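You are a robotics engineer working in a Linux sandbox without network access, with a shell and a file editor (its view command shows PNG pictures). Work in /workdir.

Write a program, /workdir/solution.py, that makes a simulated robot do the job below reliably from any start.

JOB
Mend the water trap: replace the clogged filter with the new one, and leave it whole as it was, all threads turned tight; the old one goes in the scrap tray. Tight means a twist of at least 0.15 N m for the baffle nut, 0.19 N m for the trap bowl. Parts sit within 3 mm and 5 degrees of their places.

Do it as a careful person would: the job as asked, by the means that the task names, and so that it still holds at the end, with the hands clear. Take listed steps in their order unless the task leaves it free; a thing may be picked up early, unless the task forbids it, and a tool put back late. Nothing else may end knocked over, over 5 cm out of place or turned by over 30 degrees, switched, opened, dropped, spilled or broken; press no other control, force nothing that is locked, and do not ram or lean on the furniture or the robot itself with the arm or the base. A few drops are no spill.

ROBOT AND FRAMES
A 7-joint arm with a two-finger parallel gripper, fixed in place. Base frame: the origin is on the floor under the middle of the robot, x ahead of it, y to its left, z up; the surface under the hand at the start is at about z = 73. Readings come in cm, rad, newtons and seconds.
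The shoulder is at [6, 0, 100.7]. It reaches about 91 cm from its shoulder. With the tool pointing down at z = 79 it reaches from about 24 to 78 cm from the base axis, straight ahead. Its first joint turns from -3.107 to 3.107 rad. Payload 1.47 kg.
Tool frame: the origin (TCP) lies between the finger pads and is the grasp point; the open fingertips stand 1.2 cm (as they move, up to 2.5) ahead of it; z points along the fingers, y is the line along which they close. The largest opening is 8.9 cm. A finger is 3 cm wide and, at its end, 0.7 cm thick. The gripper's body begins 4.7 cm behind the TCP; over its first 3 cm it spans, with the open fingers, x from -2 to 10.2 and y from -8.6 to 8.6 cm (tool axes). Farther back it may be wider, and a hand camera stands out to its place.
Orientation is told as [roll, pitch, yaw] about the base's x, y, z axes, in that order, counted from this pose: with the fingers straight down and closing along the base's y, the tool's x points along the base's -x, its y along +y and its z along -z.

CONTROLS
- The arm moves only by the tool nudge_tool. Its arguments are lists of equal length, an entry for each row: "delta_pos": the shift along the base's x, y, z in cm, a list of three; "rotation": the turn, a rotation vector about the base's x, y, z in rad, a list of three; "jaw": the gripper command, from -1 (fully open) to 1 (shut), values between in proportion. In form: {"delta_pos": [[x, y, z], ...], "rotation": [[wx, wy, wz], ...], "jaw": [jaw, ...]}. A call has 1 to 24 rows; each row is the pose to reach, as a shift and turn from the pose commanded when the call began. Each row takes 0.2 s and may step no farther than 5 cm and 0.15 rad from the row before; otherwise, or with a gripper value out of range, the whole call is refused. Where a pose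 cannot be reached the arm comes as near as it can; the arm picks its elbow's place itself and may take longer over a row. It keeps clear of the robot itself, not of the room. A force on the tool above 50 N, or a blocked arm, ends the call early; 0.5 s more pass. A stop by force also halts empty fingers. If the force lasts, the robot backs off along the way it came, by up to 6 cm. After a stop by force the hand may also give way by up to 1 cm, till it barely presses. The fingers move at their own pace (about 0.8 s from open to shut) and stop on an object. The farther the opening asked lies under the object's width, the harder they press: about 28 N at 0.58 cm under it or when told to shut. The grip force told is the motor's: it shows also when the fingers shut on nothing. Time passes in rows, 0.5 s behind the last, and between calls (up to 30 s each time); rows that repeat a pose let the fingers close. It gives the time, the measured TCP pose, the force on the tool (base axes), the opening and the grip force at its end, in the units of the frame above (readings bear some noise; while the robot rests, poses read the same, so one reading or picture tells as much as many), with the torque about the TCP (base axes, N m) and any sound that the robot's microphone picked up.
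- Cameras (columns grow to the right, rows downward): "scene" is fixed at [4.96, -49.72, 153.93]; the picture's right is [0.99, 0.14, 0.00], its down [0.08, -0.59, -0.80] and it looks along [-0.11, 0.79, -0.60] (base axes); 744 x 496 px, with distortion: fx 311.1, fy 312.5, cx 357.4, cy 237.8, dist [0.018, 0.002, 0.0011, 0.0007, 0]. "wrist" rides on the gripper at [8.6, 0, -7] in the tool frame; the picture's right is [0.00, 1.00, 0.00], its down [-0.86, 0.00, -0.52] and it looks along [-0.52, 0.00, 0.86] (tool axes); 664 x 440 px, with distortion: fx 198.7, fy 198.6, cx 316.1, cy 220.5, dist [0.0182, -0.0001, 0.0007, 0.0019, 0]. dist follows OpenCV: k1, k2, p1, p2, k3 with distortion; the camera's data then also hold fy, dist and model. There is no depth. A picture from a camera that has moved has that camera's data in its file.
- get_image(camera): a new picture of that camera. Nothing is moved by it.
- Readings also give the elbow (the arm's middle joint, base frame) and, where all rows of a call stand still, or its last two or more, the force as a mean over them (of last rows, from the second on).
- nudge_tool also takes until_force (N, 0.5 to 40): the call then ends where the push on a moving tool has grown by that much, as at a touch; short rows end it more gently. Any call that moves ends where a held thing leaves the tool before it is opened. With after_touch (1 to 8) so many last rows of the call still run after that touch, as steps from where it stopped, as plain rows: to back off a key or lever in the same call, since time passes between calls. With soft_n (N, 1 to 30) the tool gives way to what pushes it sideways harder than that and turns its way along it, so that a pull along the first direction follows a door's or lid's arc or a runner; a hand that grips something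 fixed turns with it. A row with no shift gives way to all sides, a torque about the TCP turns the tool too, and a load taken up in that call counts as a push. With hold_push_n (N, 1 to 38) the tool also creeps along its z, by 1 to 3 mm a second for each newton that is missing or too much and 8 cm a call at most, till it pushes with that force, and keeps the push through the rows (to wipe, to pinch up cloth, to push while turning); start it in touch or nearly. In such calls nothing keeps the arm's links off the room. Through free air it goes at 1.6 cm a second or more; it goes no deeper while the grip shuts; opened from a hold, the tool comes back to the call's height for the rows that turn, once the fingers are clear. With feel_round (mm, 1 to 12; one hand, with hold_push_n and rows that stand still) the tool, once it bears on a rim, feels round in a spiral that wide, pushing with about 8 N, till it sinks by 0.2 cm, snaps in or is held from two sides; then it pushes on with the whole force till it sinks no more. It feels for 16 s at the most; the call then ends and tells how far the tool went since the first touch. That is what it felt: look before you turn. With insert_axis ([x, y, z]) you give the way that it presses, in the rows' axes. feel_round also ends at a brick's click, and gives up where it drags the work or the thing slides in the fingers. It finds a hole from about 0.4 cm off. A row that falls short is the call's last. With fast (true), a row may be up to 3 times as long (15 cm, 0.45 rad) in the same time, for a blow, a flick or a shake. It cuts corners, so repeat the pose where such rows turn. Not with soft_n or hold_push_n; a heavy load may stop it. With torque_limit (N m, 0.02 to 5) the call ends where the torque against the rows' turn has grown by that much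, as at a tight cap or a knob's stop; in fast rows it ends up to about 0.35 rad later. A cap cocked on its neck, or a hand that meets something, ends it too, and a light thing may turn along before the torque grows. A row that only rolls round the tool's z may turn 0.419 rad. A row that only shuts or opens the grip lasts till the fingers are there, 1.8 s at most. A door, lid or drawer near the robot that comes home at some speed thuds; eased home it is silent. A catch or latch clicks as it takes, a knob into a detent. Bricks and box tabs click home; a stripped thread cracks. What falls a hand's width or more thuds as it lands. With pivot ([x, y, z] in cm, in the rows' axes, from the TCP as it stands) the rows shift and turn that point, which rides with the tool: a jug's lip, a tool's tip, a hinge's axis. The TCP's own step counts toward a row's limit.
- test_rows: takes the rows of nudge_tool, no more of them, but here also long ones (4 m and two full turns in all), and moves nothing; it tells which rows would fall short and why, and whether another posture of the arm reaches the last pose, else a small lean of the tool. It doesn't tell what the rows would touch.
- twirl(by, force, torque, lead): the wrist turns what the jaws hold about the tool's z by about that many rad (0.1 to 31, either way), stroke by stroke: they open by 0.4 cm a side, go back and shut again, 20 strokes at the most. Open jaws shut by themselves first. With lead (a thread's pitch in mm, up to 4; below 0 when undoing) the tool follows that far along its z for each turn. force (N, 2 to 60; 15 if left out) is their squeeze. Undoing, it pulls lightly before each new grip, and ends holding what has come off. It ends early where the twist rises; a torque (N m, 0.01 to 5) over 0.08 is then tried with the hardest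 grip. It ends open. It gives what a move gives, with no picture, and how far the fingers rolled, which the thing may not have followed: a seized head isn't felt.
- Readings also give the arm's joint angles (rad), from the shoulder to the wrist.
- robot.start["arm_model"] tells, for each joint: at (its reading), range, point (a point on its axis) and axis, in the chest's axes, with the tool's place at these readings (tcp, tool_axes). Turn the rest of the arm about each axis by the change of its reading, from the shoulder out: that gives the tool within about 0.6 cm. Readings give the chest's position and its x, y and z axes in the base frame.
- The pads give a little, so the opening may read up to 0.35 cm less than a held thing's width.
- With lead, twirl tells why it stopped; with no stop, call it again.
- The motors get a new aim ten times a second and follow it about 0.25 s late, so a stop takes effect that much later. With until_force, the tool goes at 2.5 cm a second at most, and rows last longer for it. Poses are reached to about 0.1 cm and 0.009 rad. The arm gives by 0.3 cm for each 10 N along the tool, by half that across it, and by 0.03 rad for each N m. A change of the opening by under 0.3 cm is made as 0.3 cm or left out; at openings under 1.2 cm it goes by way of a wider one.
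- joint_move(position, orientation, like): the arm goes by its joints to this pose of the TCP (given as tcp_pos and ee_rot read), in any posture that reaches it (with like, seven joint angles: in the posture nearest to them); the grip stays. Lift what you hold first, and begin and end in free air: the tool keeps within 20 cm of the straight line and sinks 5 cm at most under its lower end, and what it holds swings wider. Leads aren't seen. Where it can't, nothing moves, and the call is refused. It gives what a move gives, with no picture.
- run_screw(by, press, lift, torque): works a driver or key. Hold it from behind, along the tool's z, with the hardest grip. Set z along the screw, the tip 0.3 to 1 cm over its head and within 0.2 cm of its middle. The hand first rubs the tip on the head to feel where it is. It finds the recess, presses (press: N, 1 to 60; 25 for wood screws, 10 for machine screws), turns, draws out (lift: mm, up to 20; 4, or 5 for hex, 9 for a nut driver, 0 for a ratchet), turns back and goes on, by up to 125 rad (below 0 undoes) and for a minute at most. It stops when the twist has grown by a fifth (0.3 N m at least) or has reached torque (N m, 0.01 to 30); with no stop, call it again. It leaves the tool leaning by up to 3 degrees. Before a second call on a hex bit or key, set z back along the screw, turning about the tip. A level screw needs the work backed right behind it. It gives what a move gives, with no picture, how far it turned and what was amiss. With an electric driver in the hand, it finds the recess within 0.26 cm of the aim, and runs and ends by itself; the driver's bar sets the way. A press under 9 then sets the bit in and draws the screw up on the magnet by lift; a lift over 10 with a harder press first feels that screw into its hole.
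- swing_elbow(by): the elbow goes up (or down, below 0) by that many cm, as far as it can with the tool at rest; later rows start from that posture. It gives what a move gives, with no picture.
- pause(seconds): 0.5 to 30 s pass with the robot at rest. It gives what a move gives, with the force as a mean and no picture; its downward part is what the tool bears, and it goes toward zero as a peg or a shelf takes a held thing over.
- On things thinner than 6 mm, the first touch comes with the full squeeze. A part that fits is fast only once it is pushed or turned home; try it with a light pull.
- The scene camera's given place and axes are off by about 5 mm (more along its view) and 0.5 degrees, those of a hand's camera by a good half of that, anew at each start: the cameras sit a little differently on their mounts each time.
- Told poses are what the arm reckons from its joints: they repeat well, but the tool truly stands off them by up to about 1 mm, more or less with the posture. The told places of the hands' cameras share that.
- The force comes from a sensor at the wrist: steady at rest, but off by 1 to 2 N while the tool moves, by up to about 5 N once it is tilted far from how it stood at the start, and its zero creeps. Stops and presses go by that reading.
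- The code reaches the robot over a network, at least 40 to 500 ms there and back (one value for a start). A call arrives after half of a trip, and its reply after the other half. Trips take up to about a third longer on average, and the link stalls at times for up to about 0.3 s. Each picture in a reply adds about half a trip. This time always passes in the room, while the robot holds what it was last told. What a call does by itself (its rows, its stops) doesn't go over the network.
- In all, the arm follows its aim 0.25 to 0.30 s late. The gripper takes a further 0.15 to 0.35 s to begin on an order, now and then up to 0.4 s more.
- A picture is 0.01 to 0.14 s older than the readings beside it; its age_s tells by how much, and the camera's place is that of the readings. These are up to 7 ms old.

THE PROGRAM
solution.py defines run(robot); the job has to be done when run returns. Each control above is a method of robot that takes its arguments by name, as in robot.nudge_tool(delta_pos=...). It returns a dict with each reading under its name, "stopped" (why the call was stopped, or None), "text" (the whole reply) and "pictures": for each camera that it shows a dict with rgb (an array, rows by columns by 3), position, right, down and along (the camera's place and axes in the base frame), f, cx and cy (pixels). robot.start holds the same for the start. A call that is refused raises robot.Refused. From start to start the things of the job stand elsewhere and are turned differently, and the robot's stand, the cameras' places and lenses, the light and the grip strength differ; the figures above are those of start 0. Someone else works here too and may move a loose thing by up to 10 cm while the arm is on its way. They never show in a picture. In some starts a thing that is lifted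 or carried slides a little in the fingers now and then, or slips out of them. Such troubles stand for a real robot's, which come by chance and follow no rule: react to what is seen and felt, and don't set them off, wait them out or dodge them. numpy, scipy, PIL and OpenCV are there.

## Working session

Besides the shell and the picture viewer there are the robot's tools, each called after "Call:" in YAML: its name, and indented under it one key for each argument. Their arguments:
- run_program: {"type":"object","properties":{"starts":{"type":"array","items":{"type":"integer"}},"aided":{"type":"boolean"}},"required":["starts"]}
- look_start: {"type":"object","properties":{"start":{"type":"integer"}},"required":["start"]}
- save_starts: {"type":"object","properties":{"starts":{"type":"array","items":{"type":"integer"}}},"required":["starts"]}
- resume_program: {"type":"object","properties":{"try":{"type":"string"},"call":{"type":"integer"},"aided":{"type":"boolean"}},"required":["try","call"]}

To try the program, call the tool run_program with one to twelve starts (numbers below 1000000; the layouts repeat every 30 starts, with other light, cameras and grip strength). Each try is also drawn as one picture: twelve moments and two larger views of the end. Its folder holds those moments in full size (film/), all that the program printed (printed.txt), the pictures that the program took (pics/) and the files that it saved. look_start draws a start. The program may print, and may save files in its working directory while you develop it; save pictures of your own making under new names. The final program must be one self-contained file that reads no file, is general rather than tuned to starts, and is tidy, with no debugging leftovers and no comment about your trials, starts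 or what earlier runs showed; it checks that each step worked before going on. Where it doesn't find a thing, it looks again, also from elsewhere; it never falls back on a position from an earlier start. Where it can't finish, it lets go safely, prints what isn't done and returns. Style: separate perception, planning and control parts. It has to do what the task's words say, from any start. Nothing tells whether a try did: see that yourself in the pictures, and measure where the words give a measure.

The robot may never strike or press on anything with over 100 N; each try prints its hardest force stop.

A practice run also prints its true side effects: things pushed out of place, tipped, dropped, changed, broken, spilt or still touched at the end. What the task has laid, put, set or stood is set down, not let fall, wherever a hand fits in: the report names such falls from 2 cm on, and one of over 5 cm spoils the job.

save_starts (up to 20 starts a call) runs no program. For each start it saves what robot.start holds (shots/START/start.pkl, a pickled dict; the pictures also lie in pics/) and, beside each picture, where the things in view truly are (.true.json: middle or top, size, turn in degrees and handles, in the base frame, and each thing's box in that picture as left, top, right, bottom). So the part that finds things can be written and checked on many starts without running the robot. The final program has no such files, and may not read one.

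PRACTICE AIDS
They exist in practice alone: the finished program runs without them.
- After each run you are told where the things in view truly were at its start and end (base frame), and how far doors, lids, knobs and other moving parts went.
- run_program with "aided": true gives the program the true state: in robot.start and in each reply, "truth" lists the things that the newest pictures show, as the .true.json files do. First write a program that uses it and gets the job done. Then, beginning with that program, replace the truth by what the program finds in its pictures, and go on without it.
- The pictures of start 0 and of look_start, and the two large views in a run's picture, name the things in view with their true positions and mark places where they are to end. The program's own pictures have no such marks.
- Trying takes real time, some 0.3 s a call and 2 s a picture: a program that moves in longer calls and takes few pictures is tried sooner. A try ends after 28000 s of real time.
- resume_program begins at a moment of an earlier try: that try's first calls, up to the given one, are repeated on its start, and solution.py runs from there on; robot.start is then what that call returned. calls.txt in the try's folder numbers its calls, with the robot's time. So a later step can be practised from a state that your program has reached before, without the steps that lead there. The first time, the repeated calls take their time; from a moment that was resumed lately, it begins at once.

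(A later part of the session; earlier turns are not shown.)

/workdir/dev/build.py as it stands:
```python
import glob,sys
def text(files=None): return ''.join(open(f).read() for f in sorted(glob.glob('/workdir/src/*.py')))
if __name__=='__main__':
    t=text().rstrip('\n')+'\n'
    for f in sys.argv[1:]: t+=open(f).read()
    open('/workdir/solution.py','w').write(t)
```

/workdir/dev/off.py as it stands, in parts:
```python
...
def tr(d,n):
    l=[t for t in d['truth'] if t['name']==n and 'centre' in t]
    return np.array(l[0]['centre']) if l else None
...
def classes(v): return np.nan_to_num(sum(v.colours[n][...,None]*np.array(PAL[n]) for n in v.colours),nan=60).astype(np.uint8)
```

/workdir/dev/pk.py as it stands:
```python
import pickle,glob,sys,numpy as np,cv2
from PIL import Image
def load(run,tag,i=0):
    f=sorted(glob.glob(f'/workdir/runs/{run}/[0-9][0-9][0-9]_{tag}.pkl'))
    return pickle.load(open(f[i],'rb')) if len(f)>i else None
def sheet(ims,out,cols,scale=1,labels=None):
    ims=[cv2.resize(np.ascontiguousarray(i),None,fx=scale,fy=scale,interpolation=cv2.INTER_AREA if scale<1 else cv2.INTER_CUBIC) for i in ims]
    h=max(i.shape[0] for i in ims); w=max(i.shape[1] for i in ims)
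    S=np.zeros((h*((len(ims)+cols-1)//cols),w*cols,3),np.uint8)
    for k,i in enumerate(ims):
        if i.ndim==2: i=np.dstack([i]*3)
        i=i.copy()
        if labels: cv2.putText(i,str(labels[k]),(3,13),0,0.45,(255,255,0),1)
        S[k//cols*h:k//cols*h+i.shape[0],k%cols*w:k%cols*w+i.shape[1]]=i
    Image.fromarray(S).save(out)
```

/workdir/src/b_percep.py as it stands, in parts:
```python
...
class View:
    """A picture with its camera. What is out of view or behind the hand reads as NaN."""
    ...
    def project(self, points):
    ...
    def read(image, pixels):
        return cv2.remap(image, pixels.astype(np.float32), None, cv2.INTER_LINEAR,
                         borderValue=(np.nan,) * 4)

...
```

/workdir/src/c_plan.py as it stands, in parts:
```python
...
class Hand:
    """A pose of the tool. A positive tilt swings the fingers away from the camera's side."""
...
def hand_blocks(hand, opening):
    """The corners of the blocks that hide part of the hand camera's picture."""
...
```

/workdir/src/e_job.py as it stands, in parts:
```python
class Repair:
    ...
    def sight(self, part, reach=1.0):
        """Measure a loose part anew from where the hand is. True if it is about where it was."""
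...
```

```bash
cd /workdir; for s in 37 49; do sed -n '/refit.newfilter/,/trying again/p' runs/014_start$s/log.txt | grep -E "= |>" | cut -c1-150| head -14; done; grep "= trap" runs/014_start42/log.txt | cut -c1-330; cat >> dev/off.py <<'E'
def L(run,pat,i=0):
    f=sorted(glob.glob(f'/workdir/runs/{run}/*{pat}*.pkl')); return pickle.load(open(f[i],'rb'))
def W(d):
    l=d['last']; h=Hand(np.array(l['tcp_pos']),l['ee_rot'][2],-l['ee_rot'][1]); return View(d['pic'],d['mount'],hand_blocks(h,l['opening']))
def crop(im,v,c,r=55,k=3):
    u=v.project(np.array(c,float)).astype(int)+200; return cv2.resize(np.pad(im,((200,200),(200,200),(0,0)))[u[1]-r:u[1]+r,u[0]-r:u[0]+r],None,fx=k,fy=k,interpolation=cv2.INTER_CUBIC)
def both(d,c,r=55,k=3):
    v=W(d); return [crop(d['pic']['rgb'],v,c,r,k),crop(classes(v),v,c,r,k)]
E
python3 - <<'E'
exec(open('/workdir/dev/off.py').read())
ims=[]
d=L('014_start30','012_'); ims+=both(d,[69,25,82])
d=L('014_start30','010_'); ims+=both(d,tr(d,'bowl guard'))[:1]
d=L('014_start30','011_'); ims+=both(d,tr(d,'bowl guard'))[:1]
d=L('014_start37','put_down-sight.bowlguard'); ims+=both(d,tr(d,'bowl guard'))[:1]
d=L('014_start37','level_on_trap.newfilter'); ims+=both(d,[69,20,81],33,5)[:1]
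d=L('014_start37','sight.newfilter',0); ims+=both(d,[82.2,17.1,74.7])
d=L('014_start49','sight.newfilter',0); ims+=both(d,[80.8,7,74.7])
d=L('014_start42','measure_trap',1); ims+=both(d,[76.5,23.5,74.7],110,1.5)[:1]
d=L('014_start42','measure_trap',2); ims+=both(d,[76.5,23.5,74.7],110,1.5)[:1]
sheet(ims,'/workdir/dev/v.png',6)
E
```

```text
 373.4 > refit.newfilter call 224
 373.4 >> pick_up.newfilter call 224
 384.3 >>> sight.newfilter call 228
 384.3 >>>> find.newfilter call 229
 396.1    = find None [81.83 16.96 74.7 ] [0. 0. 1.] 0.81 err [-0.37 -0.14  0.  ]
 396.1    = sight False [81.83 16.96 74.7 ] [0. 0. 1.] 0.81 err [-0.37 -0.14  0.  ]
 406.9 >>> sight.newfilter call 236
 406.9 >>>> find.newfilter call 237
 418.1    = find None [81.92 16.96 74.7 ] [0. 0. 1.] 0.84 err [-0.28 -0.14  0.  ]
 418.1    = sight False [81.92 16.96 74.7 ] [0. 0. 1.] 0.84 err [-0.28 -0.14  0.  ]
 429.0 >>> sight.newfilter call 244
 429.0 >>>> find.newfilter call 245
 429.0    = find None [71.07 25.43 74.3 ] [0.65 0.76 0.  ] 0.33 err [-11.13   8.33  -0.4 ]
 429.0    = sight False [71.07 25.43 74.3 ] [0.65 0.76 0.  ] 0.33 err [-11.13   8.33  -0.4 ]
 361.1 > refit.newfilter call 223
 361.1 >> pick_up.newfilter call 223
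 366.7 >>> sight.newfilter call 226
 366.7 >>>> find.newfilter call 227
 366.7    = find None [66.55  0.73 74.3 ] [-0.97  0.26  0.  ] 0.37 err [-14.25  -6.27  -0.4 ]
 366.7    = sight False [66.55  0.73 74.3 ] [-0.97  0.26  0.  ] 0.37 err [-14.25  -6.27  -0.4 ]
 376.0 > refit.newfilter call 233
 379.2 >> level_on_trap.newfilter call 236
 380.2    = level_on_trap -1.1851851851851762
 386.9 > refit.newfilter call 244
 390.1 >> level_on_trap.newfilter call 247
 391.1    = level_on_trap -1.1851851851851762
 397.8 > refit.newfilter call 255
 400.9 >> level_on_trap.newfilter call 258
  13.2    = trap [69.   19.97] mount [ 0.08 -0.41  0.01 -0.   -0.    0.  ] Board(xy=array([51., 20.]), yaw=np.float64(1.6), score=np.float64(0.8870262530737311)) Board(xy=array([81.,  6.]), yaw=np.float64(-0.03999999999999937), score=np.float64(1.5056713244167765)) {'new filter': ([76.5, 23.5, 74.7], 177.0), 'baffle nut': ([69.0Traceback (most recent call last):
  File "<stdin>", line 3, in <module>
  File "<string>", line 34, in both
  File "<string>", line 26, in classes
  File "<string>", line 26, in <genexpr>
KeyError: 'rust'
```

View /workdir/dev/v.png

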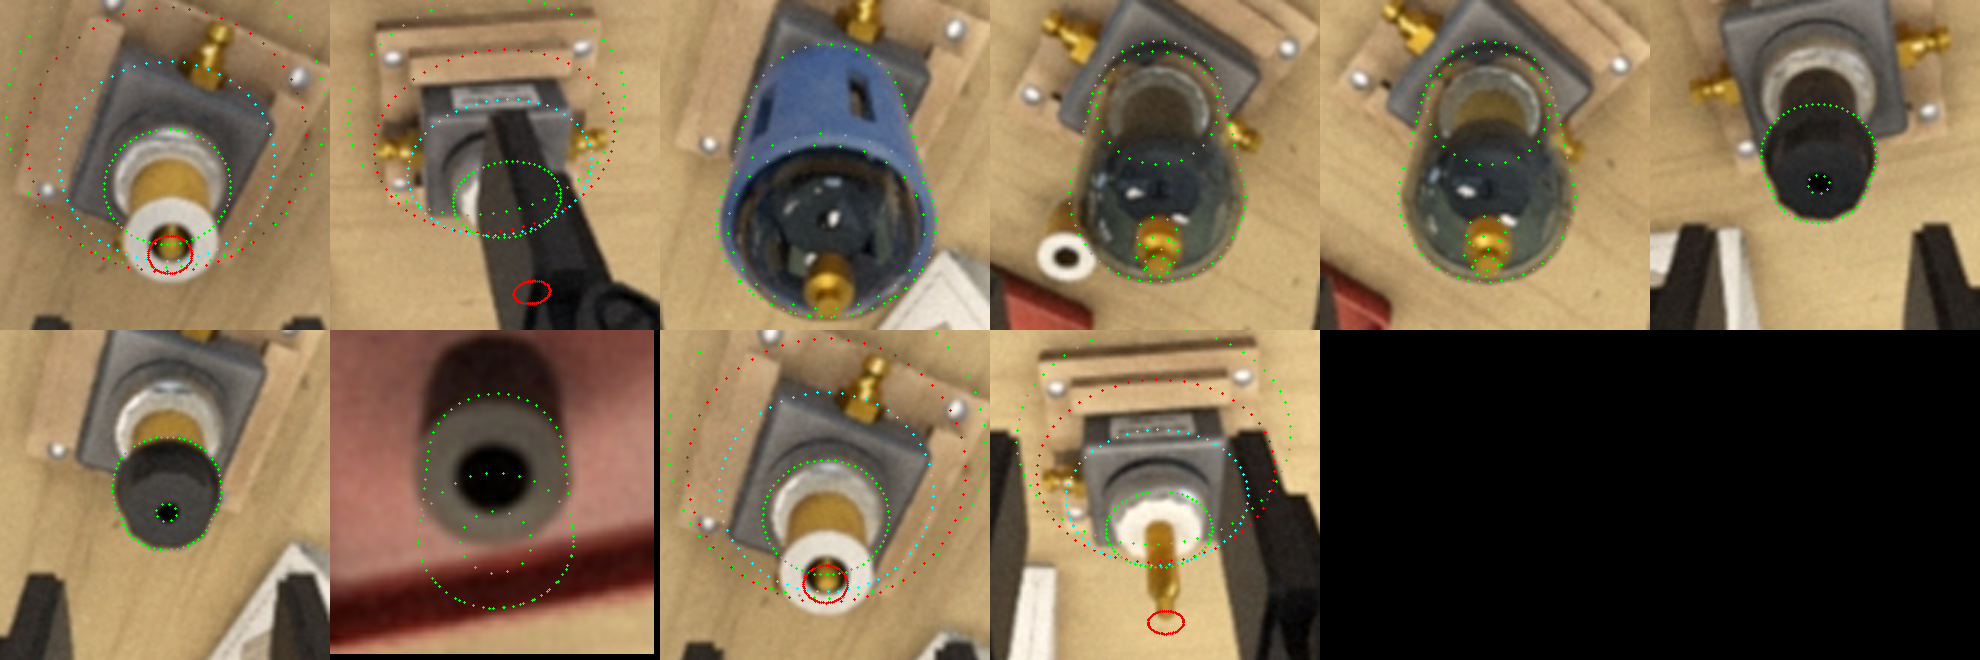

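```bash
cd /workdir && wc -l src/*.py dev/*.py && cat src/a_head.py src/b_percep.py
```

```text
  103 src/a_head.py
  273 src/b_percep.py
  225 src/c_plan.py
  101 src/d_ctrl.py
  472 src/e_job.py
    6 dev/build.py
   18 dev/cams.py
    8 dev/cs.py
   16 dev/e1.py
   21 dev/e2.py
   20 dev/e3.py
   32 dev/e4.py
   21 dev/e5.py
   35 dev/e6.py
   18 dev/e7.py
   13 dev/e8.py
   28 dev/e9.py
   58 dev/lib.py
   11 dev/mont.py
   34 dev/off.py
  143 dev/p1.py
   15 dev/pk.py
   66 dev/spy.py
   19 dev/t1.py
   26 dev/t2.py
   10 dev/t3.py
   21 dev/t4.py
 1813 total
"""Mend the water trap: take it apart, swap the filter, and put it together again.

Lengths are in cm, angles in rad, forces in N and twists in N m, all in the base frame.
The file has four parts: what is known of the things, perception, planning and control.
"""
from dataclasses import dataclass, field, replace

import cv2
import numpy as np
from scipy.ndimage import distance_transform_edt
from scipy.optimize import least_squares
from scipy.spatial import cKDTree
from scipy.spatial.transform import Rotation

# ======================================================================================
# The things of the job
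# ======================================================================================

TABLE = 73.0
UP = np.array([0.0, 0.0, 1.0])


@dataclass(frozen=True)
class Part:
    """A round part. Heights count from its foot, along its axis."""
    name: str
    profile: tuple   # (radius, height) of the circles that span its body
    rings: tuple     # (radius, height, side) of further edges; side 0 shows from both ends
    colours: tuple
    height: float
    seat: float      # height of its foot over the table when it is fitted
    grasp: float     # height of the TCP over its foot when it is held
    width: float     # what the jaws close on
    pitch: float = 0.0
    turns: float = 0.0
    twist: float = 0.0   # the twist to turn it to, with a margin over what counts as tight

    @property
    def radius(self):
        return max(r for r, _ in self.profile)


GUARD = Part("bowl guard", ((2.8, 0.0), (2.8, 7.2)),
             ((2.8, 7.2, 1), (2.5, 7.2, 1), (2.8, 0.0, -1), (2.5, 0.0, -1)),
             ("blue",), height=7.2, seat=4.4, grasp=6.0, width=5.6)
BOWL = Part("trap bowl", ((2.4, 0.0), (2.4, 6.8), (2.1, 7.6), (1.4, 8.2)),
            ((2.2, 0.5, 0), (0.5, 8.25, 1), (0.5, 9.1, 1), (0.3, 9.6, 1)),
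            ("glass", "grime"), height=9.6, seat=5.0, grasp=5.6, width=4.8,
            pitch=0.2, turns=3.0, twist=0.28)
NUT = Part("baffle nut", ((1.6, 0.0), (1.6, 0.25), (1.25, 1.5)), ((0.28, 1.5, 1),),
           ("black",), height=1.5, seat=9.6, grasp=2.85, width=2.4,
           pitch=0.1, turns=5.0, twist=0.25)
NEW_FILTER = Part("new filter", ((1.3, 0.0), (1.3, 3.4)),
                  ((1.3, 3.4, 1), (0.6, 3.4, 1), (1.3, 0.0, -1), (0.6, 0.0, -1)),
                  ("white", "brass"), height=3.4, seat=6.2, grasp=3.9, width=2.6)
OLD_FILTER = replace(NEW_FILTER, name="clogged filter", colours=("black", "glass", "grime", "rust"))

# The bare trap on its cradle, as (radius, height) circles that enclose it however it is turned.
TRAP_BODY = ((6.4, 0.8), (5.2, 2.0), (5.2, 3.2), (3.8, 4.4), (2.1, 6.0), (0.6, 8.0), (0.5, 10.1))
TRAY_SIZE = (10.0, 8.0, 2.2)
TRAY_FLOOR = 0.4
LEAFLET_SIZE = (42.0, 13.5, 26.5)   # width, how far its top leans back, height


@dataclass
class Pose:
    """Where a round part is: its middle and the way from its foot to its top."""
    centre: np.ndarray
    axis: np.ndarray = field(default_factory=UP.copy)
    score: float = 0.0


def unit(vector):
    return vector / np.linalg.norm(vector, axis=-1, keepdims=True)


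def heading(angle):
    return np.array([np.cos(angle), np.sin(angle), 0.0])


def circles(part, pose, spec, count):
    """Points on the part's circles (radius, height, ...), as an array [circle, point, xyz]."""
    first = unit(np.cross(pose.axis, [1.0, 0.0, 0.0] if abs(pose.axis[2]) > 0.7 else UP))
    angles = np.linspace(0, 2 * np.pi, count, endpoint=False)[:, None]
    round_ = np.cos(angles) * first + np.sin(angles) * np.cross(pose.axis, first)
    return np.array([pose.centre + (h - part.height / 2) * pose.axis + r * round_
                     for r, h, *_ in spec]).reshape(-1, count, 3)


def standing(part, xy, foot=TABLE):
    return Pose(np.array([xy[0], xy[1], foot + part.height / 2]))


@dataclass
class Board:
    """Where a thing with straight edges stands: a point on the table and its turn."""
    xy: np.ndarray
    yaw: float
    score: float = 0.0

    def world(self, local):
        return Rotation.from_euler("z", self.yaw).apply(local) + [*self.xy, TABLE]


# ======================================================================================
# Perception
# ======================================================================================

# Middle and spread of each colour, as log(green), log(red/green) and log(blue/green), all
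# less the table's own values, which takes out the light and the camera's colour cast.
COLOURS = {
    "wood": ((-0.1, 0.0, 0.0), (0.4, 0.045, 0.06)),
    "red": ((-0.6, 0.45, 0.15), (0.6, 0.17, 0.12)),
    "blue": ((-0.6, -0.35, 0.62), (0.6, 0.14, 0.16)),
    "white": ((0.15, -0.13, 0.25), (0.2, 0.05, 0.07)),
    "brass": ((-0.6, 0.15, -0.6), (0.55, 0.13, 0.3)),
    "black": ((-1.2, -0.11, 0.28), (0.55, 0.06, 0.07)),
    "glass": ((-0.6, -0.1, 0.12), (0.25, 0.05, 0.06)),
    "grime": ((-1.1, 0.02, 0.1), (0.3, 0.07, 0.1)),
    "rust": ((-1.9, 0.27, 0.2), (0.3, 0.12, 0.12)),
}
CELL = 0.5
GRID = np.stack(np.meshgrid(np.arange(18, 106, CELL), np.arange(-50, 75, CELL), indexing="ij"), -1)


def grid_at(z):
    return np.dstack([GRID, np.full(GRID.shape[:2], z)])


def cell_of(xy):
    index = np.round((np.asarray(xy)[:2] - GRID[0, 0]) / CELL).astype(int)
    return tuple(np.clip(index, 0, np.array(GRID.shape[:2]) - 1))


def mean_seen(values, least=0.35):
    """Mean over the last axis of what is in view; 0 where too little is."""
    seen = np.isfinite(values).sum(-1)
    return np.nansum(values, -1) / np.maximum(seen, least * values.shape[-1])


class View:
    """A picture with its camera. What is out of view or behind the hand reads as NaN."""

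    def __init__(self, picture, mount=None, hand=()):
        self.picture = picture
        self.mount = np.zeros(6) if mount is None else mount
        self.told_axes = np.array([picture[key] for key in ("right", "down", "along")], float)
        rgb = cv2.GaussianBlur(picture["rgb"].astype(np.float32), (0, 0), 0.8) + 2
        hidden = np.zeros(rgb.shape[:2], np.uint8)
        for piece in hand:
            cv2.fillConvexPoly(hidden, cv2.convexHull(self.project(piece).astype(np.int32)), 1)
        rgb[hidden > 0] = np.nan

        log = np.log(rgb)
        tone = np.dstack([log[..., 1], log[..., 0] - log[..., 1], log[..., 2] - log[..., 1]])
        table = self.read(tone, self.project(grid_at(TABLE)[16:100:2, 60:200:2])).reshape(-1, 3)
        table = table[np.isfinite(table[:, 0])]
        table = table[table[:, 2] <= np.percentile(table[:, 2], 70)]
        tone -= np.median(table, 0)
        fits = {name: np.exp(-0.5 * (((tone - np.float32(mid)) / np.float32(spread)) ** 2).sum(-1))
                for name, (mid, spread) in COLOURS.items()}
        total = sum(fits.values()) + 1e-3
        self.colours = {name: fit / total for name, fit in fits.items()}

        light = cv2.blur(rgb.mean(-1), (3, 3))[..., None] + 25
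        du, dv = (cv2.Sobel(rgb, -1, *d, scale=1 / 8) / light for d in ((1, 0), (0, 1)))
        self.edges = np.dstack([(du * du).mean(-1), (du * dv).mean(-1), (dv * dv).mean(-1)])

    @property
    def origin(self):
        return np.array(self.picture["position"]) + self.mount[:3] @ self.told_axes

    def project(self, points):
        axes = Rotation.from_rotvec(self.mount[3:]).as_matrix() @ self.told_axes
        local = (points - self.origin) @ axes.T
        depth = np.maximum(local[..., 2], 0.25 * np.linalg.norm(local, axis=-1))
        x, y = local[..., 0] / depth, local[..., 1] / depth
        k1, k2, p1, p2, _ = self.picture.get("dist", (0,) * 5)
        r2 = x * x + y * y
        radial = 1 + k1 * r2 + k2 * r2 * r2
        u = x * radial + 2 * p1 * x * y + p2 * (r2 + 2 * x * x)
        v = y * radial + 2 * p2 * x * y + p1 * (r2 + 2 * y * y)
        f = self.picture["f"]
        return np.stack([self.picture["cx"] + f * u,
                         self.picture["cy"] + self.picture.get("fy", f) * v], -1)

    @staticmethod
    def read(image, pixels):
        return cv2.remap(image, pixels.astype(np.float32), None, cv2.INTER_LINEAR,
                         borderValue=(np.nan,) * 4)

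    def colour(self, names):
        return sum(self.colours[name] for name in names)

    def from_above(self, names, z):
        """How much of these colours lies over each cell of the table, at height z."""
        return self.read(self.colour(names), self.project(grid_at(z)))


def outline(view, part, pose, count=60):
    """The part's edges as this view sees them: points, and the normals of their pictures.

    The first `count` points are the silhouette, with the normals pointing outward.
    """
    cloud = circles(part, pose, part.profile, 48).reshape(-1, 3)
    pixels = view.project(cloud).astype(np.float32)
    hull = cv2.convexHull(pixels, returnPoints=False)[:, 0]
    hull = np.append(hull, hull[0])
    run = np.append(0, np.cumsum(np.linalg.norm(np.diff(pixels[hull], axis=0), axis=1)))
    stops = np.linspace(0, run[-1], count, endpoint=False)
    loops = [np.stack([np.interp(stops, run, cloud[hull, k]) for k in range(3)], -1)]
    eye = (view.origin - pose.centre) @ pose.axis + part.height / 2
    for radius, height, side in part.rings:
        if side * (eye - height) >= 0:
            points = max(8, int(0.5 * count * radius / part.radius))
            loops.append(circles(part, pose, [(radius, height)], points)[0])
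    along = np.vstack([view.project(np.roll(loop, -1, 0)) - view.project(np.roll(loop, 1, 0))
                       for loop in loops])
    return np.vstack(loops), unit(along[:, ::-1] * [1, -1] + 1e-9), count


def match(view, part, pose, shifts, sharp=False):
    """How well the picture shows the part at each of these shifts from the pose."""
    points, normals, count = outline(view, part, pose)
    pixels = view.project(points + shifts[:, None])
    nu, nv = normals.T
    uu, uv, vv = np.moveaxis(view.read(view.edges, pixels), -1, 0)
    across = np.sqrt(np.abs(uu * nu * nu + 2 * uv * nu * nv + vv * nv * nv))
    edge = mean_seen(np.sqrt(across / 0.1))
    if sharp:
        return edge
    per_cm = view.picture["f"] / np.linalg.norm(pose.centre - view.origin)
    step = normals[:count] * max(1.5, 0.4 * per_cm)
    colour = view.colour(part.colours)
    inside = view.read(colour, pixels[:, :count] - step)
    outside = view.read(colour, pixels[:, :count] + step)
    return np.minimum(edge, 1.0) * mean_seen(inside * (1 - outside))


def fit(view, part, pose, reach=1.0, ways=np.eye(3)[:2]):
    """Shift the pose along the given ways, by up to about reach, to where it fits best."""
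    ticks = np.linspace(-1, 1, 9)
    steps = np.stack(np.meshgrid(*[ticks] * len(ways)), -1).reshape(-1, len(ways)) @ ways
    grain = np.linalg.norm(pose.centre - view.origin) / view.picture["f"]
    while reach > 0.3 * grain:
        shifts = steps * reach
        best = np.argmax(match(view, part, pose, shifts, sharp=reach < 2.5 * grain))
        pose = Pose(pose.centre + shifts[best], pose.axis)
        reach /= 3
    pose.score = float(match(view, part, pose, np.zeros((1, 3)))[0])
    return pose


def calibrate(views, part, pose):
    """Fit the hand camera's mount, which the views share, and the place of a standing part.

    As the views are taken at several turns of the hand, the two can be told apart.
    """
    mount = views[0].mount
    doubt = np.array([0.3] * 3 + [0.006] * 3)
    lift = UP * part.height / 2
    for reach in (1.0, 0.4, 0.2):
        fits = [fit(view, part, pose, reach) for view in views]
        seen = [view.project(found.centre + lift) for view, found in zip(views, fits)]

        def misses(x):
            mount[:] = x[2:]
            top = np.append(x[:2], pose.centre[2]) + lift
            return np.concatenate([(view.project(top) - pixel) / 0.3
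                                   for view, pixel in zip(views, seen)] + [x[2:] / doubt])

        best = least_squares(misses, np.append(pose.centre[:2], mount), x_scale=[0.3, 0.3, *doubt],
                             loss="soft_l1", f_scale=2.0).x
        worst = 0.3 * np.abs(misses(best)[:-6]).max()
        pose = Pose(np.append(best[:2], pose.centre[2]), score=np.mean([f.score for f in fits]))
    return pose, worst


def merged(views, names, z):
    """The views' mean of these colours over each cell; 0 where no view sees the cell."""
    return mean_seen(np.dstack([view.from_above(names, z) for view in views]), 1e-3)


def blobs(views, part, z, allowed, count):
    """The likeliest places for a patch of the part's colours and size at height z."""
    share = merged(views, part.colours, z).astype(np.float32)
    size = part.radius / CELL
    peak = cv2.GaussianBlur(share, (0, 0), 0.6 * size) - cv2.GaussianBlur(share, (0, 0), 1.6 * size)
    top = (peak == cv2.dilate(peak, np.ones((7, 7)))) & (peak > 0.06) & allowed
    return GRID[top][np.argsort(-peak[top])[:count]]


def postures(part, xy, foot, fallen):
    """How the part may rest at a place: upright or, if it may have fallen, any way."""
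    yield standing(part, xy, foot)
    if fallen:
        if part is NUT:
            yield Pose(standing(part, xy, foot).centre, -UP)
        for angle in np.arange(0, np.pi * (2 if part in (BOWL, NUT) else 1), np.pi / 12):
            yield Pose(np.array([xy[0], xy[1], foot + part.radius]), heading(angle))


def refine(view, part, pose, reach):
    """Fit the place of a resting part and, if it lies on its side, the way it points."""
    best = fit(view, part, pose, reach)
    if abs(pose.axis[2]) < 0.5:
        for step in (0.16, 0.08, 0.04):
            tries = [fit(view, part, Pose(best.centre, Rotation.from_euler("z", turn).apply(best.axis)), 0.3)
                     for turn in (-step, 0, step)]
            best = max(tries, key=lambda p: match(view, part, p, np.zeros((1, 3)), sharp=True)[0] + p.score)
    return best


def identify(views, part, xy, foot=TABLE, fallen=False, reach=1.5):
    """The pose near xy that best explains the views; where two show it, both have a say."""
    spot = np.array([[[xy[0], xy[1], foot + part.radius]]])
    views = [view for view in views if np.isfinite(view.read(view.edges, view.project(spot))).all()]
    tries = [(fit(view, part, pose, reach), view)
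             for view in views for pose in postures(part, xy, foot, fallen)]
    best = standing(part, xy, foot)
    for pose, view in sorted(tries, key=lambda pair: -pair[0].score)[:3]:
        pose = refine(view, part, pose, 0.4)
        others = [fit(other, part, pose, 0.6).score for other in views if other is not view]
        pose.score = (pose.score + max(others, default=pose.score)) / 2
        best = max(best, pose, key=lambda p: p.score)
    return best


def search(views, part, allowed, foot=TABLE, fallen=False):
    """The part's best pose on the allowed cells, or None if nothing has its colours."""
    z = foot + (part.radius if fallen else 0.7 * part.height)
    found = [identify(views, part, xy, foot, fallen) for xy in blobs(views, part, z, allowed, 5)]
    return max(found, key=lambda pose: pose.score, default=None)


def best_board(layer, weight, yaws, bonus=0.0):
    """Where, and at which turn, a pattern weight(along, across) fits a map of the table best."""
    ticks = np.arange(-26, 26.1, CELL)
    x, y = np.meshgrid(ticks, ticks, indexing="ij")
    boards = []
    for yaw in yaws:
        kernel = weight(x * np.cos(yaw) + y * np.sin(yaw), y * np.cos(yaw) - x * np.sin(yaw))
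        reply = cv2.filter2D(layer, -1, kernel / kernel[kernel > 0].sum(), borderType=cv2.BORDER_CONSTANT)
        cell = np.unravel_index(np.argmax(reply + bonus), reply.shape)
        boards.append(((reply + bonus)[cell], Board(GRID[cell], yaw, reply[cell])))
    return max(boards, key=lambda pair: pair[0])[1]


def find_tray(views):
    """The red tray, with its long side along its x, or None."""
    def weight(x, y):
        out = np.maximum(np.abs(x) - TRAY_SIZE[0] / 2, np.abs(y) - TRAY_SIZE[1] / 2)
        return np.clip(-out / CELL, -1, 1) * (np.abs(out) < 1.8)

    tray = best_board(merged(views, ("red",), TABLE + 0.8 * TRAY_SIZE[2]), weight, np.arange(0, np.pi, 0.08))
    return tray if tray.score > 0.4 else None


def find_leaflet(views):
    """The middle of the leaflet's lower edge, with its x toward its back, or None."""
    def weight(x, y):
        half = LEAFLET_SIZE[0] / 2
        beside = (np.abs(y) > half + 1) & (np.abs(y) < half + 4) & (x > 0)
        return np.clip(x / CELL, -1, 1) * (np.abs(x) < 2) * ((np.abs(y) < half) * 1.0 - beside)

    layer = merged(views, ("white",), TABLE) - merged(views, ("wood",), TABLE)
    leaflet = best_board(layer, weight, np.arange(-0.8, 0.81, 0.04), bonus=-0.025 * np.abs(GRID[..., 0] - 65))
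    return leaflet if leaflet.score > 0.9 else None


def bare_table(views):
    """For each cell, how far the table is seen to be bare all round it."""
    wood = np.nan_to_num(np.dstack([view.from_above(("wood",), TABLE) for view in views])).max(-1)
    bare = cv2.medianBlur((wood > 0.5).astype(np.uint8), 3)
    return CELL * distance_transform_edt(np.pad(bare, 1))[1:-1, 1:-1]
```

```bash
cd /workdir && cat src/c_plan.py src/d_ctrl.py
```

```text
# ======================================================================================
# Planning
# ======================================================================================

FULL_OPENING = 8.9
TRAVEL = TABLE + 18.4    # at this height of the TCP the fingers pass over the whole trap
STROKE = 0.75 * np.pi    # a multiple of the nut's eighth, so that the jaws meet its flats again
FLIP = np.array([-1.0, 1.0, -1.0])


class Trouble(Exception):
    """A step did not work."""


class Slipped(Trouble):
    """The held part has left the fingers."""


@dataclass(frozen=True)
class Hand:
    """A pose of the tool. A positive tilt swings the fingers away from the camera's side."""
    xyz: np.ndarray
    yaw: float
    tilt: float = 0.0

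    @property
    def rotation(self):
        return Rotation.from_euler("xyz", [0.0, -self.tilt, self.yaw])

    def world(self, local):
        return self.rotation.apply(np.asarray(local) * FLIP) + self.xyz

    def local(self, points):
        return self.rotation.inv().apply(points - self.xyz) * FLIP

    def shifted(self, shift):
        return replace(self, xyz=self.xyz + shift)

    def at_height(self, z):
        return self.shifted((z - self.xyz[2]) * UP)

    def toward(self, other, share):
        return Hand(self.xyz + share * (other.xyz - self.xyz), self.yaw + share * (other.yaw - self.yaw),
                    self.tilt + share * (other.tilt - self.tilt))


@dataclass(frozen=True)
class Hold:
    """How a part sits in the jaws: its foot in the tool frame, and the tilt that keeps it upright."""
    part: Part
    foot: np.ndarray
    tilt: float = 0.0

    def hand_for(self, foot, yaw):
        return Hand(foot - Hand(np.zeros(3), yaw, self.tilt).world(self.foot), yaw, self.tilt)


def upright_hold(part, tilt=0.0):
    """The usual hold; when tilted, the hand pivots about the middle of the fingertips' pads."""
    pad = Hand(np.zeros(3), 0.0, tilt)
    foot = pad.world([0, 0, 1.3]) - (part.grasp - 1.3 + abs(tilt)) * UP
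    return Hold(part, pad.local(foot), tilt)


def fingertip(opening):
    """How far the fingertips stand ahead of the TCP."""
    return np.interp(opening, [0, 2.6, 4.8, 5.6, 7.0, 8.9], [2.38, 2.47, 2.28, 2.16, 1.83, 1.22])


def hand_balls(opening):
    """Balls (x, y, z, radius) in the tool frame that enclose the hand and the wrist."""
    half, tip = opening / 2, fingertip(opening)
    side = [(x, half + 0.35, tip - back, 0.4) for x in (-1.15, -0.4, 0.4, 1.15) for back in (0.35, 1.1)]
    side += [(x, half + 0.7, tip - back, 0.8) for x in (-0.8, 0.8) for back in (2.0, 3.0, 4.0)]
    side += [(0, half + 2.0, tip - 5.5, 1.7), (0, half / 2 + 4.6, -6.2, 1.9),
             (0, 1.2, -6.8, 2.1), (0, 3.8, -6.8, 2.1), (0, 2.5, -9.5, 3.5), (0, 1.5, -13, 4.3)]
    middle = [(0, 0, -18, 5.0), (0, 0, -24, 6.0), (9.4, 0, -8.2, 2.3), (6.5, 0, -10.5, 1.3),
              (-5, 0, -12, 2.6)]
    return np.vstack([side, np.multiply(side, [1, -1, 1, 1]), middle])


def hand_blocks(hand, opening):
    """The corners of the blocks that hide part of the hand camera's picture."""
    half, tip = opening / 2, fingertip(opening) + 0.2
    blocks = [[(x, y, z) for y in (-7, 7) for x, z in ((-2.2, -4.5), (2.2, -4.5), (3.5, -7))]]
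    for side in (-1, 1):
        finger = ((half - 0.15, tip), (half + 1.1, tip), (half - 0.15, tip - 4), (half + 2.0, tip - 4))
        knuckle = ((half, tip - 3.6), (half + 2.4, tip - 3.6), (min(half, 1.5), -5), (half + 4.5, -5))
        blocks += [[(x, side * y, z) for x in (-1.7, 1.7) for y, z in corners]
                   for corners in (finger, knuckle)]
    return [hand.world(block) for block in blocks]


def part_points(part, pose):
    radii, heights = np.transpose(part.profile + ((0.0, part.height + 1e-3),))
    levels = np.arange(0, part.height + 0.01, part.height / 8)
    return circles(part, pose, zip(np.interp(levels, heights, radii), levels), 24).reshape(-1, 3)


class Bench:
    """What is known of the table and the things on it, and where the hand can go."""

    def __init__(self, shoulder):
        self.shoulder = shoulder
        self.trap = None     # (x, y) of its axis
        self.tray = None
        self.leaflet = None
        self.bare = np.zeros(GRID.shape[:2])
        self.poses = {}      # the parts that are not in the hand
        self.fitted = set()  # those of them that sit on the trap

    def seat(self, part):
        return np.array([*self.trap, TABLE + part.seat])

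    def bearing(self, xy):
        return np.arctan2(xy[1] - self.shoulder[1], xy[0] - self.shoulder[0])

    def yaws(self, xy):
        """The turns of the hand that the last joint allows over a place."""
        return self.bearing(xy) - np.arange(0.3, 5.9, np.pi / 20)

    def reachable(self, hand):
        flange = hand.world([0, 0, -24.7]) - self.shoulder
        along = unit(hand.world([0, 0, 1]) - hand.xyz)
        wrist = flange - 7.6 * unit(flange - (flange @ along) * along)
        return np.linalg.norm(wrist) < 64.3 and np.linalg.norm((hand.xyz - self.shoulder)[:2]) > 22

    def obstacles(self, but=None):
        """A search tree over points on everything that stands on the table, but one part."""
        ring = np.array([heading(angle) for angle in np.arange(0, 2 * np.pi, 0.1)])
        points = [[*self.trap, TABLE + height] + radius * ring for radius, height in TRAP_BODY]
        points += [part_points(part, pose) for part, pose in self.poses.items() if part is not but]
        if self.tray:
            rim = ring / np.abs(ring).max(1, keepdims=True) * TRAY_SIZE / 2
            points += [self.tray.world(rim + height * UP) for height in (1.0, TRAY_SIZE[2])]
        if self.leaflet:
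            width, lean, height = LEAFLET_SIZE
            points.append(self.leaflet.world([(up * lean, y, up * height) for up in np.linspace(0, 1, 30)
                                              for y in np.arange(-width / 2 - 1, width / 2 + 1.1)]))
        return cKDTree(np.vstack(points))

    @staticmethod
    def room(obstacles, hands, opening, hold=None):
        """The least gap between the things and the hand, with what it holds, at these poses."""
        balls = hand_balls(opening)
        if hold:
            upright = Hand(np.zeros(3), 0.0, hold.tilt)
            foot = upright.world(hold.foot)
            held = upright.local(part_points(hold.part, standing(hold.part, foot, foot[2])))
            balls = np.vstack([balls, np.pad(held[::3], ((0, 0), (0, 1)))])
        centres = np.array([hand.world(balls[:, :3]) for hand in hands])
        gaps = obstacles.query(centres, distance_upper_bound=10)[0]
        over_table = centres[..., 2] - TABLE + 1.2
        return (np.minimum(gaps, over_table) - balls[:, 3]).min()

    def best_hand(self, hands, opening, but, liked_yaw):
        """Of these poses, one that is in reach and can be come at from above with room to spare."""
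        obstacles = self.obstacles(but)
        rated = []
        for hand in hands:
            if self.reachable(hand) and self.reachable(hand.at_height(max(hand.xyz[2], TRAVEL - 2))):
                room = self.room(obstacles, [hand.shifted(up * UP) for up in (0, 1.5, 4, 8)], opening)
                cost = 2 * abs(hand.tilt) + 0.15 * abs(hand.yaw - liked_yaw) - 2 * np.sqrt(np.clip(room, 0, 1.5))
                if room > 0:
                    rated.append((cost, hand))
        if not rated:
            raise Trouble("there is no room for the hand")
        return min(rated, key=lambda pair: pair[0])[1]

    def grasp(self, part, liked_yaw):
        """The hand's pose for taking a part that stands upright."""
        foot = self.poses[part].centre - part.height / 2 * UP
        holds = [upright_hold(part, tilt) for tilt in (0, 0.1, 0.2, 0.3, 0.4, 0.5, -0.1, -0.2, -0.3, -0.4, -0.5)]
        hands = [hold.hand_for(foot, yaw) for hold in holds for yaw in self.yaws(foot)]
        return self.best_hand(hands, open_for(part), part, liked_yaw)

    def placing(self, hold, foot, liked_yaw):
        """The hand's pose for standing the held part with its foot at a place."""
        hands = [hold.hand_for(foot, yaw) for yaw in (liked_yaw, *self.yaws(foot))]
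        return self.best_hand(hands, open_for(hold.part), None, liked_yaw)

    def crossing_height(self, start, goal, opening, hold):
        """The lowest height of the TCP at which the straight way between two poses is clear."""
        obstacles = self.obstacles()
        steps = 2 + int(np.linalg.norm((goal.xyz - start.xyz)[:2]) + 8 * abs(goal.yaw - start.yaw))
        way = [start.toward(goal, share) for share in np.linspace(0, 1, steps)]
        for z in np.arange(max(start.xyz[2], goal.xyz[2]), TABLE + 36, 0.4):
            if self.room(obstacles, [hand.at_height(z) for hand in way], opening, hold) > 1.6:
                return z
        raise Trouble("there is no clear way across the table")

    def free_spot(self, shunned=()):
        """A bare place near the trap, with room all round it for the hand."""
        def distance(xy):
            return np.linalg.norm(GRID - xy[:2], axis=-1)

        others = [pose.centre for pose in self.poses.values()] + [self.trap, *shunned]
        if self.tray:
            others.append(self.tray.xy)
        room = np.min([distance(xy) for xy in others] + [self.bare + 5], axis=0)
        out = distance(self.shoulder)
        cost = distance(self.trap) + 0.3 * out + 8 * np.maximum(14.5 - room, 0)
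        cost[(out < 30) | (out > 62) | (self.bare < 4)] = np.inf
        if np.isinf(cost.min()):
            raise Trouble("there is no free place on the table")
        return np.append(GRID[np.unravel_index(np.argmin(cost), cost.shape)], TABLE)

    def may_hold(self, part):
        """The cells where a loose part can be: in reach, and not under anything else."""
        allowed = (np.linalg.norm(GRID - self.shoulder[:2], axis=-1) < 88) & (GRID[..., 0] > 21)
        allowed &= np.linalg.norm(GRID - self.trap, axis=-1) > 4.5
        for other, pose in self.poses.items():
            if other is not part:
                allowed &= np.linalg.norm(GRID - pose.centre[:2], axis=-1) > other.radius + 0.5
        return allowed

    def in_tray(self, xy, margin=0.0):
        local = Rotation.from_euler("z", -self.tray.yaw).apply([*(xy[:2] - self.tray.xy), 0])
        return bool(np.all(np.abs(local[:2]) < np.array(TRAY_SIZE[:2]) / 2 - margin))


def open_for(part):
    return part.width + 1.6


# ======================================================================================
# Control
# ======================================================================================

class Arm:
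    """Moves the hand, keeps its readings, and notices a blocked move or a lost part."""

    def __init__(self, robot):
        self.robot = robot
        self.mount = np.zeros(6)
        self.hand = Hand(np.zeros(3), 0.0)
        self.asked = FULL_OPENING
        self.hold = None
        self.heard = ""
        self.note(robot.start)

    def note(self, reply):
        _, pitch, yaw = reply["ee_rot"]
        yaw = self.hand.yaw + (yaw - self.hand.yaw + np.pi) % (2 * np.pi) - np.pi
        self.hand = Hand(np.array(reply["tcp_pos"], float), yaw, -pitch)
        self.rotation = Rotation.from_euler("xyz", reply["ee_rot"])
        self.opening = reply["opening"]
        self.force = np.array(reply.get("mean force", reply["ft_force"]), float)
        self.twist = reply["moment"][2]
        self.stopped = reply["stopped"] or ""
        self.heard += "".join(line for line in reply["text"].splitlines() if line.startswith("heard"))

    def send(self, rows, **limits):
        """Run rows of (shift, turn) with the present jaw order. True if a limit ended them."""
        jaw = float(np.clip(1 - 2 * self.asked / FULL_OPENING, -1, 1))
        self.note(self.robot.nudge_tool(delta_pos=[np.asarray(shift, float).tolist() for shift, _ in rows],
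                                        rotation=[np.asarray(turn, float).tolist() for _, turn in rows],
                                        jaw=[jaw] * len(rows), **limits))
        if self.hold and ("left the tool" in self.stopped or self.opening < 0.4 * self.hold.part.width):
            part, self.hold = self.hold.part, None
            raise Slipped(f"the {part.name} slipped out of the fingers")
        if "passed its limit" in self.stopped or "blocked" in self.stopped:
            raise Trouble("the hand met something")
        return bool(self.stopped)

    def move(self, goal, step=3.0, touch=None):
        """Go straight to a pose; with touch, only until so much force is met. True if it was."""
        while True:
            start = self.hand
            lean = (start.rotation * self.rotation.inv()).as_rotvec()
            turn = np.hypot(goal.yaw - start.yaw, goal.tilt - start.tilt)
            count = int(max(np.linalg.norm(goal.xyz - start.xyz) / step, turn / 0.12)) + 1
            shares = [(i + 1) / count for i in range(count)]
            if not touch:
                shares.insert(-1, 1 - 0.25 / count)
            rows = []
            for share in shares[:24]:
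                hand = start.toward(goal, share)
                turned = hand.rotation * start.rotation.inv() * Rotation.from_rotvec(lean * share)
                rows.append((hand.xyz - start.xyz, turned.as_rotvec()))
            touched = self.send(rows, **({"until_force": touch} if touch else {}))
            if touched or len(shares) <= 24:
                return touched
            if np.linalg.norm(self.hand.xyz - start.xyz) < 0.1 and abs(self.hand.yaw - start.yaw) < 0.1:
                raise Trouble("the arm does not get on")

    def settle(self, goal):
        """Go to a pose in free air, and take out what the joints fall short by."""
        for _ in range(3):
            if np.linalg.norm(goal.xyz - self.hand.xyz) < 0.04 and abs(goal.yaw - self.hand.yaw) < 0.02:
                break
            self.move(goal)
        if np.linalg.norm(goal.xyz - self.hand.xyz) > 0.4:
            raise Trouble("the hand cannot get there")

    def nudge(self, shift):
        self.send([(shift, (0, 0, 0))] * 3)

    def roll(self, angle, rise, step, then=None, **limits):
        """Turn about the upright and rise as a thread does; then, if asked, shift and hold still."""
        count = int(np.ceil(abs(angle) / step))
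        rows = [(rise * (i + 1) / count * UP, angle * (i + 1) / count * UP) for i in range(count)]
        if then is not None:
            rows += [((rise + then) * UP, angle * UP)] * 4
        return self.send(rows, **limits)

    def jaws(self, opening):
        self.hold = None
        self.asked = opening
        self.send([((0, 0, 0), (0, 0, 0))] * 2)

    def rest(self, seconds=0.5):
        self.note(self.robot.pause(seconds=seconds))

    def unfold(self, goal, bearing):
        """Go by the joints to a pose, in the posture that leaves the last joint its full travel."""
        reply = self.robot.joint_move(position=goal.xyz.tolist(), orientation=[0.0, 0.0, float(goal.yaw)],
                                      like=[float(bearing), 0.0, 0.0, 1.8, 0.0, 1.3, float(bearing - goal.yaw - np.pi)])
        self.hand = goal
        self.note(reply)

    def look(self):
        picture = self.robot.get_image(camera="wrist")["pictures"]["wrist"]
        return View(picture, self.mount, hand_blocks(self.hand, self.opening))
```

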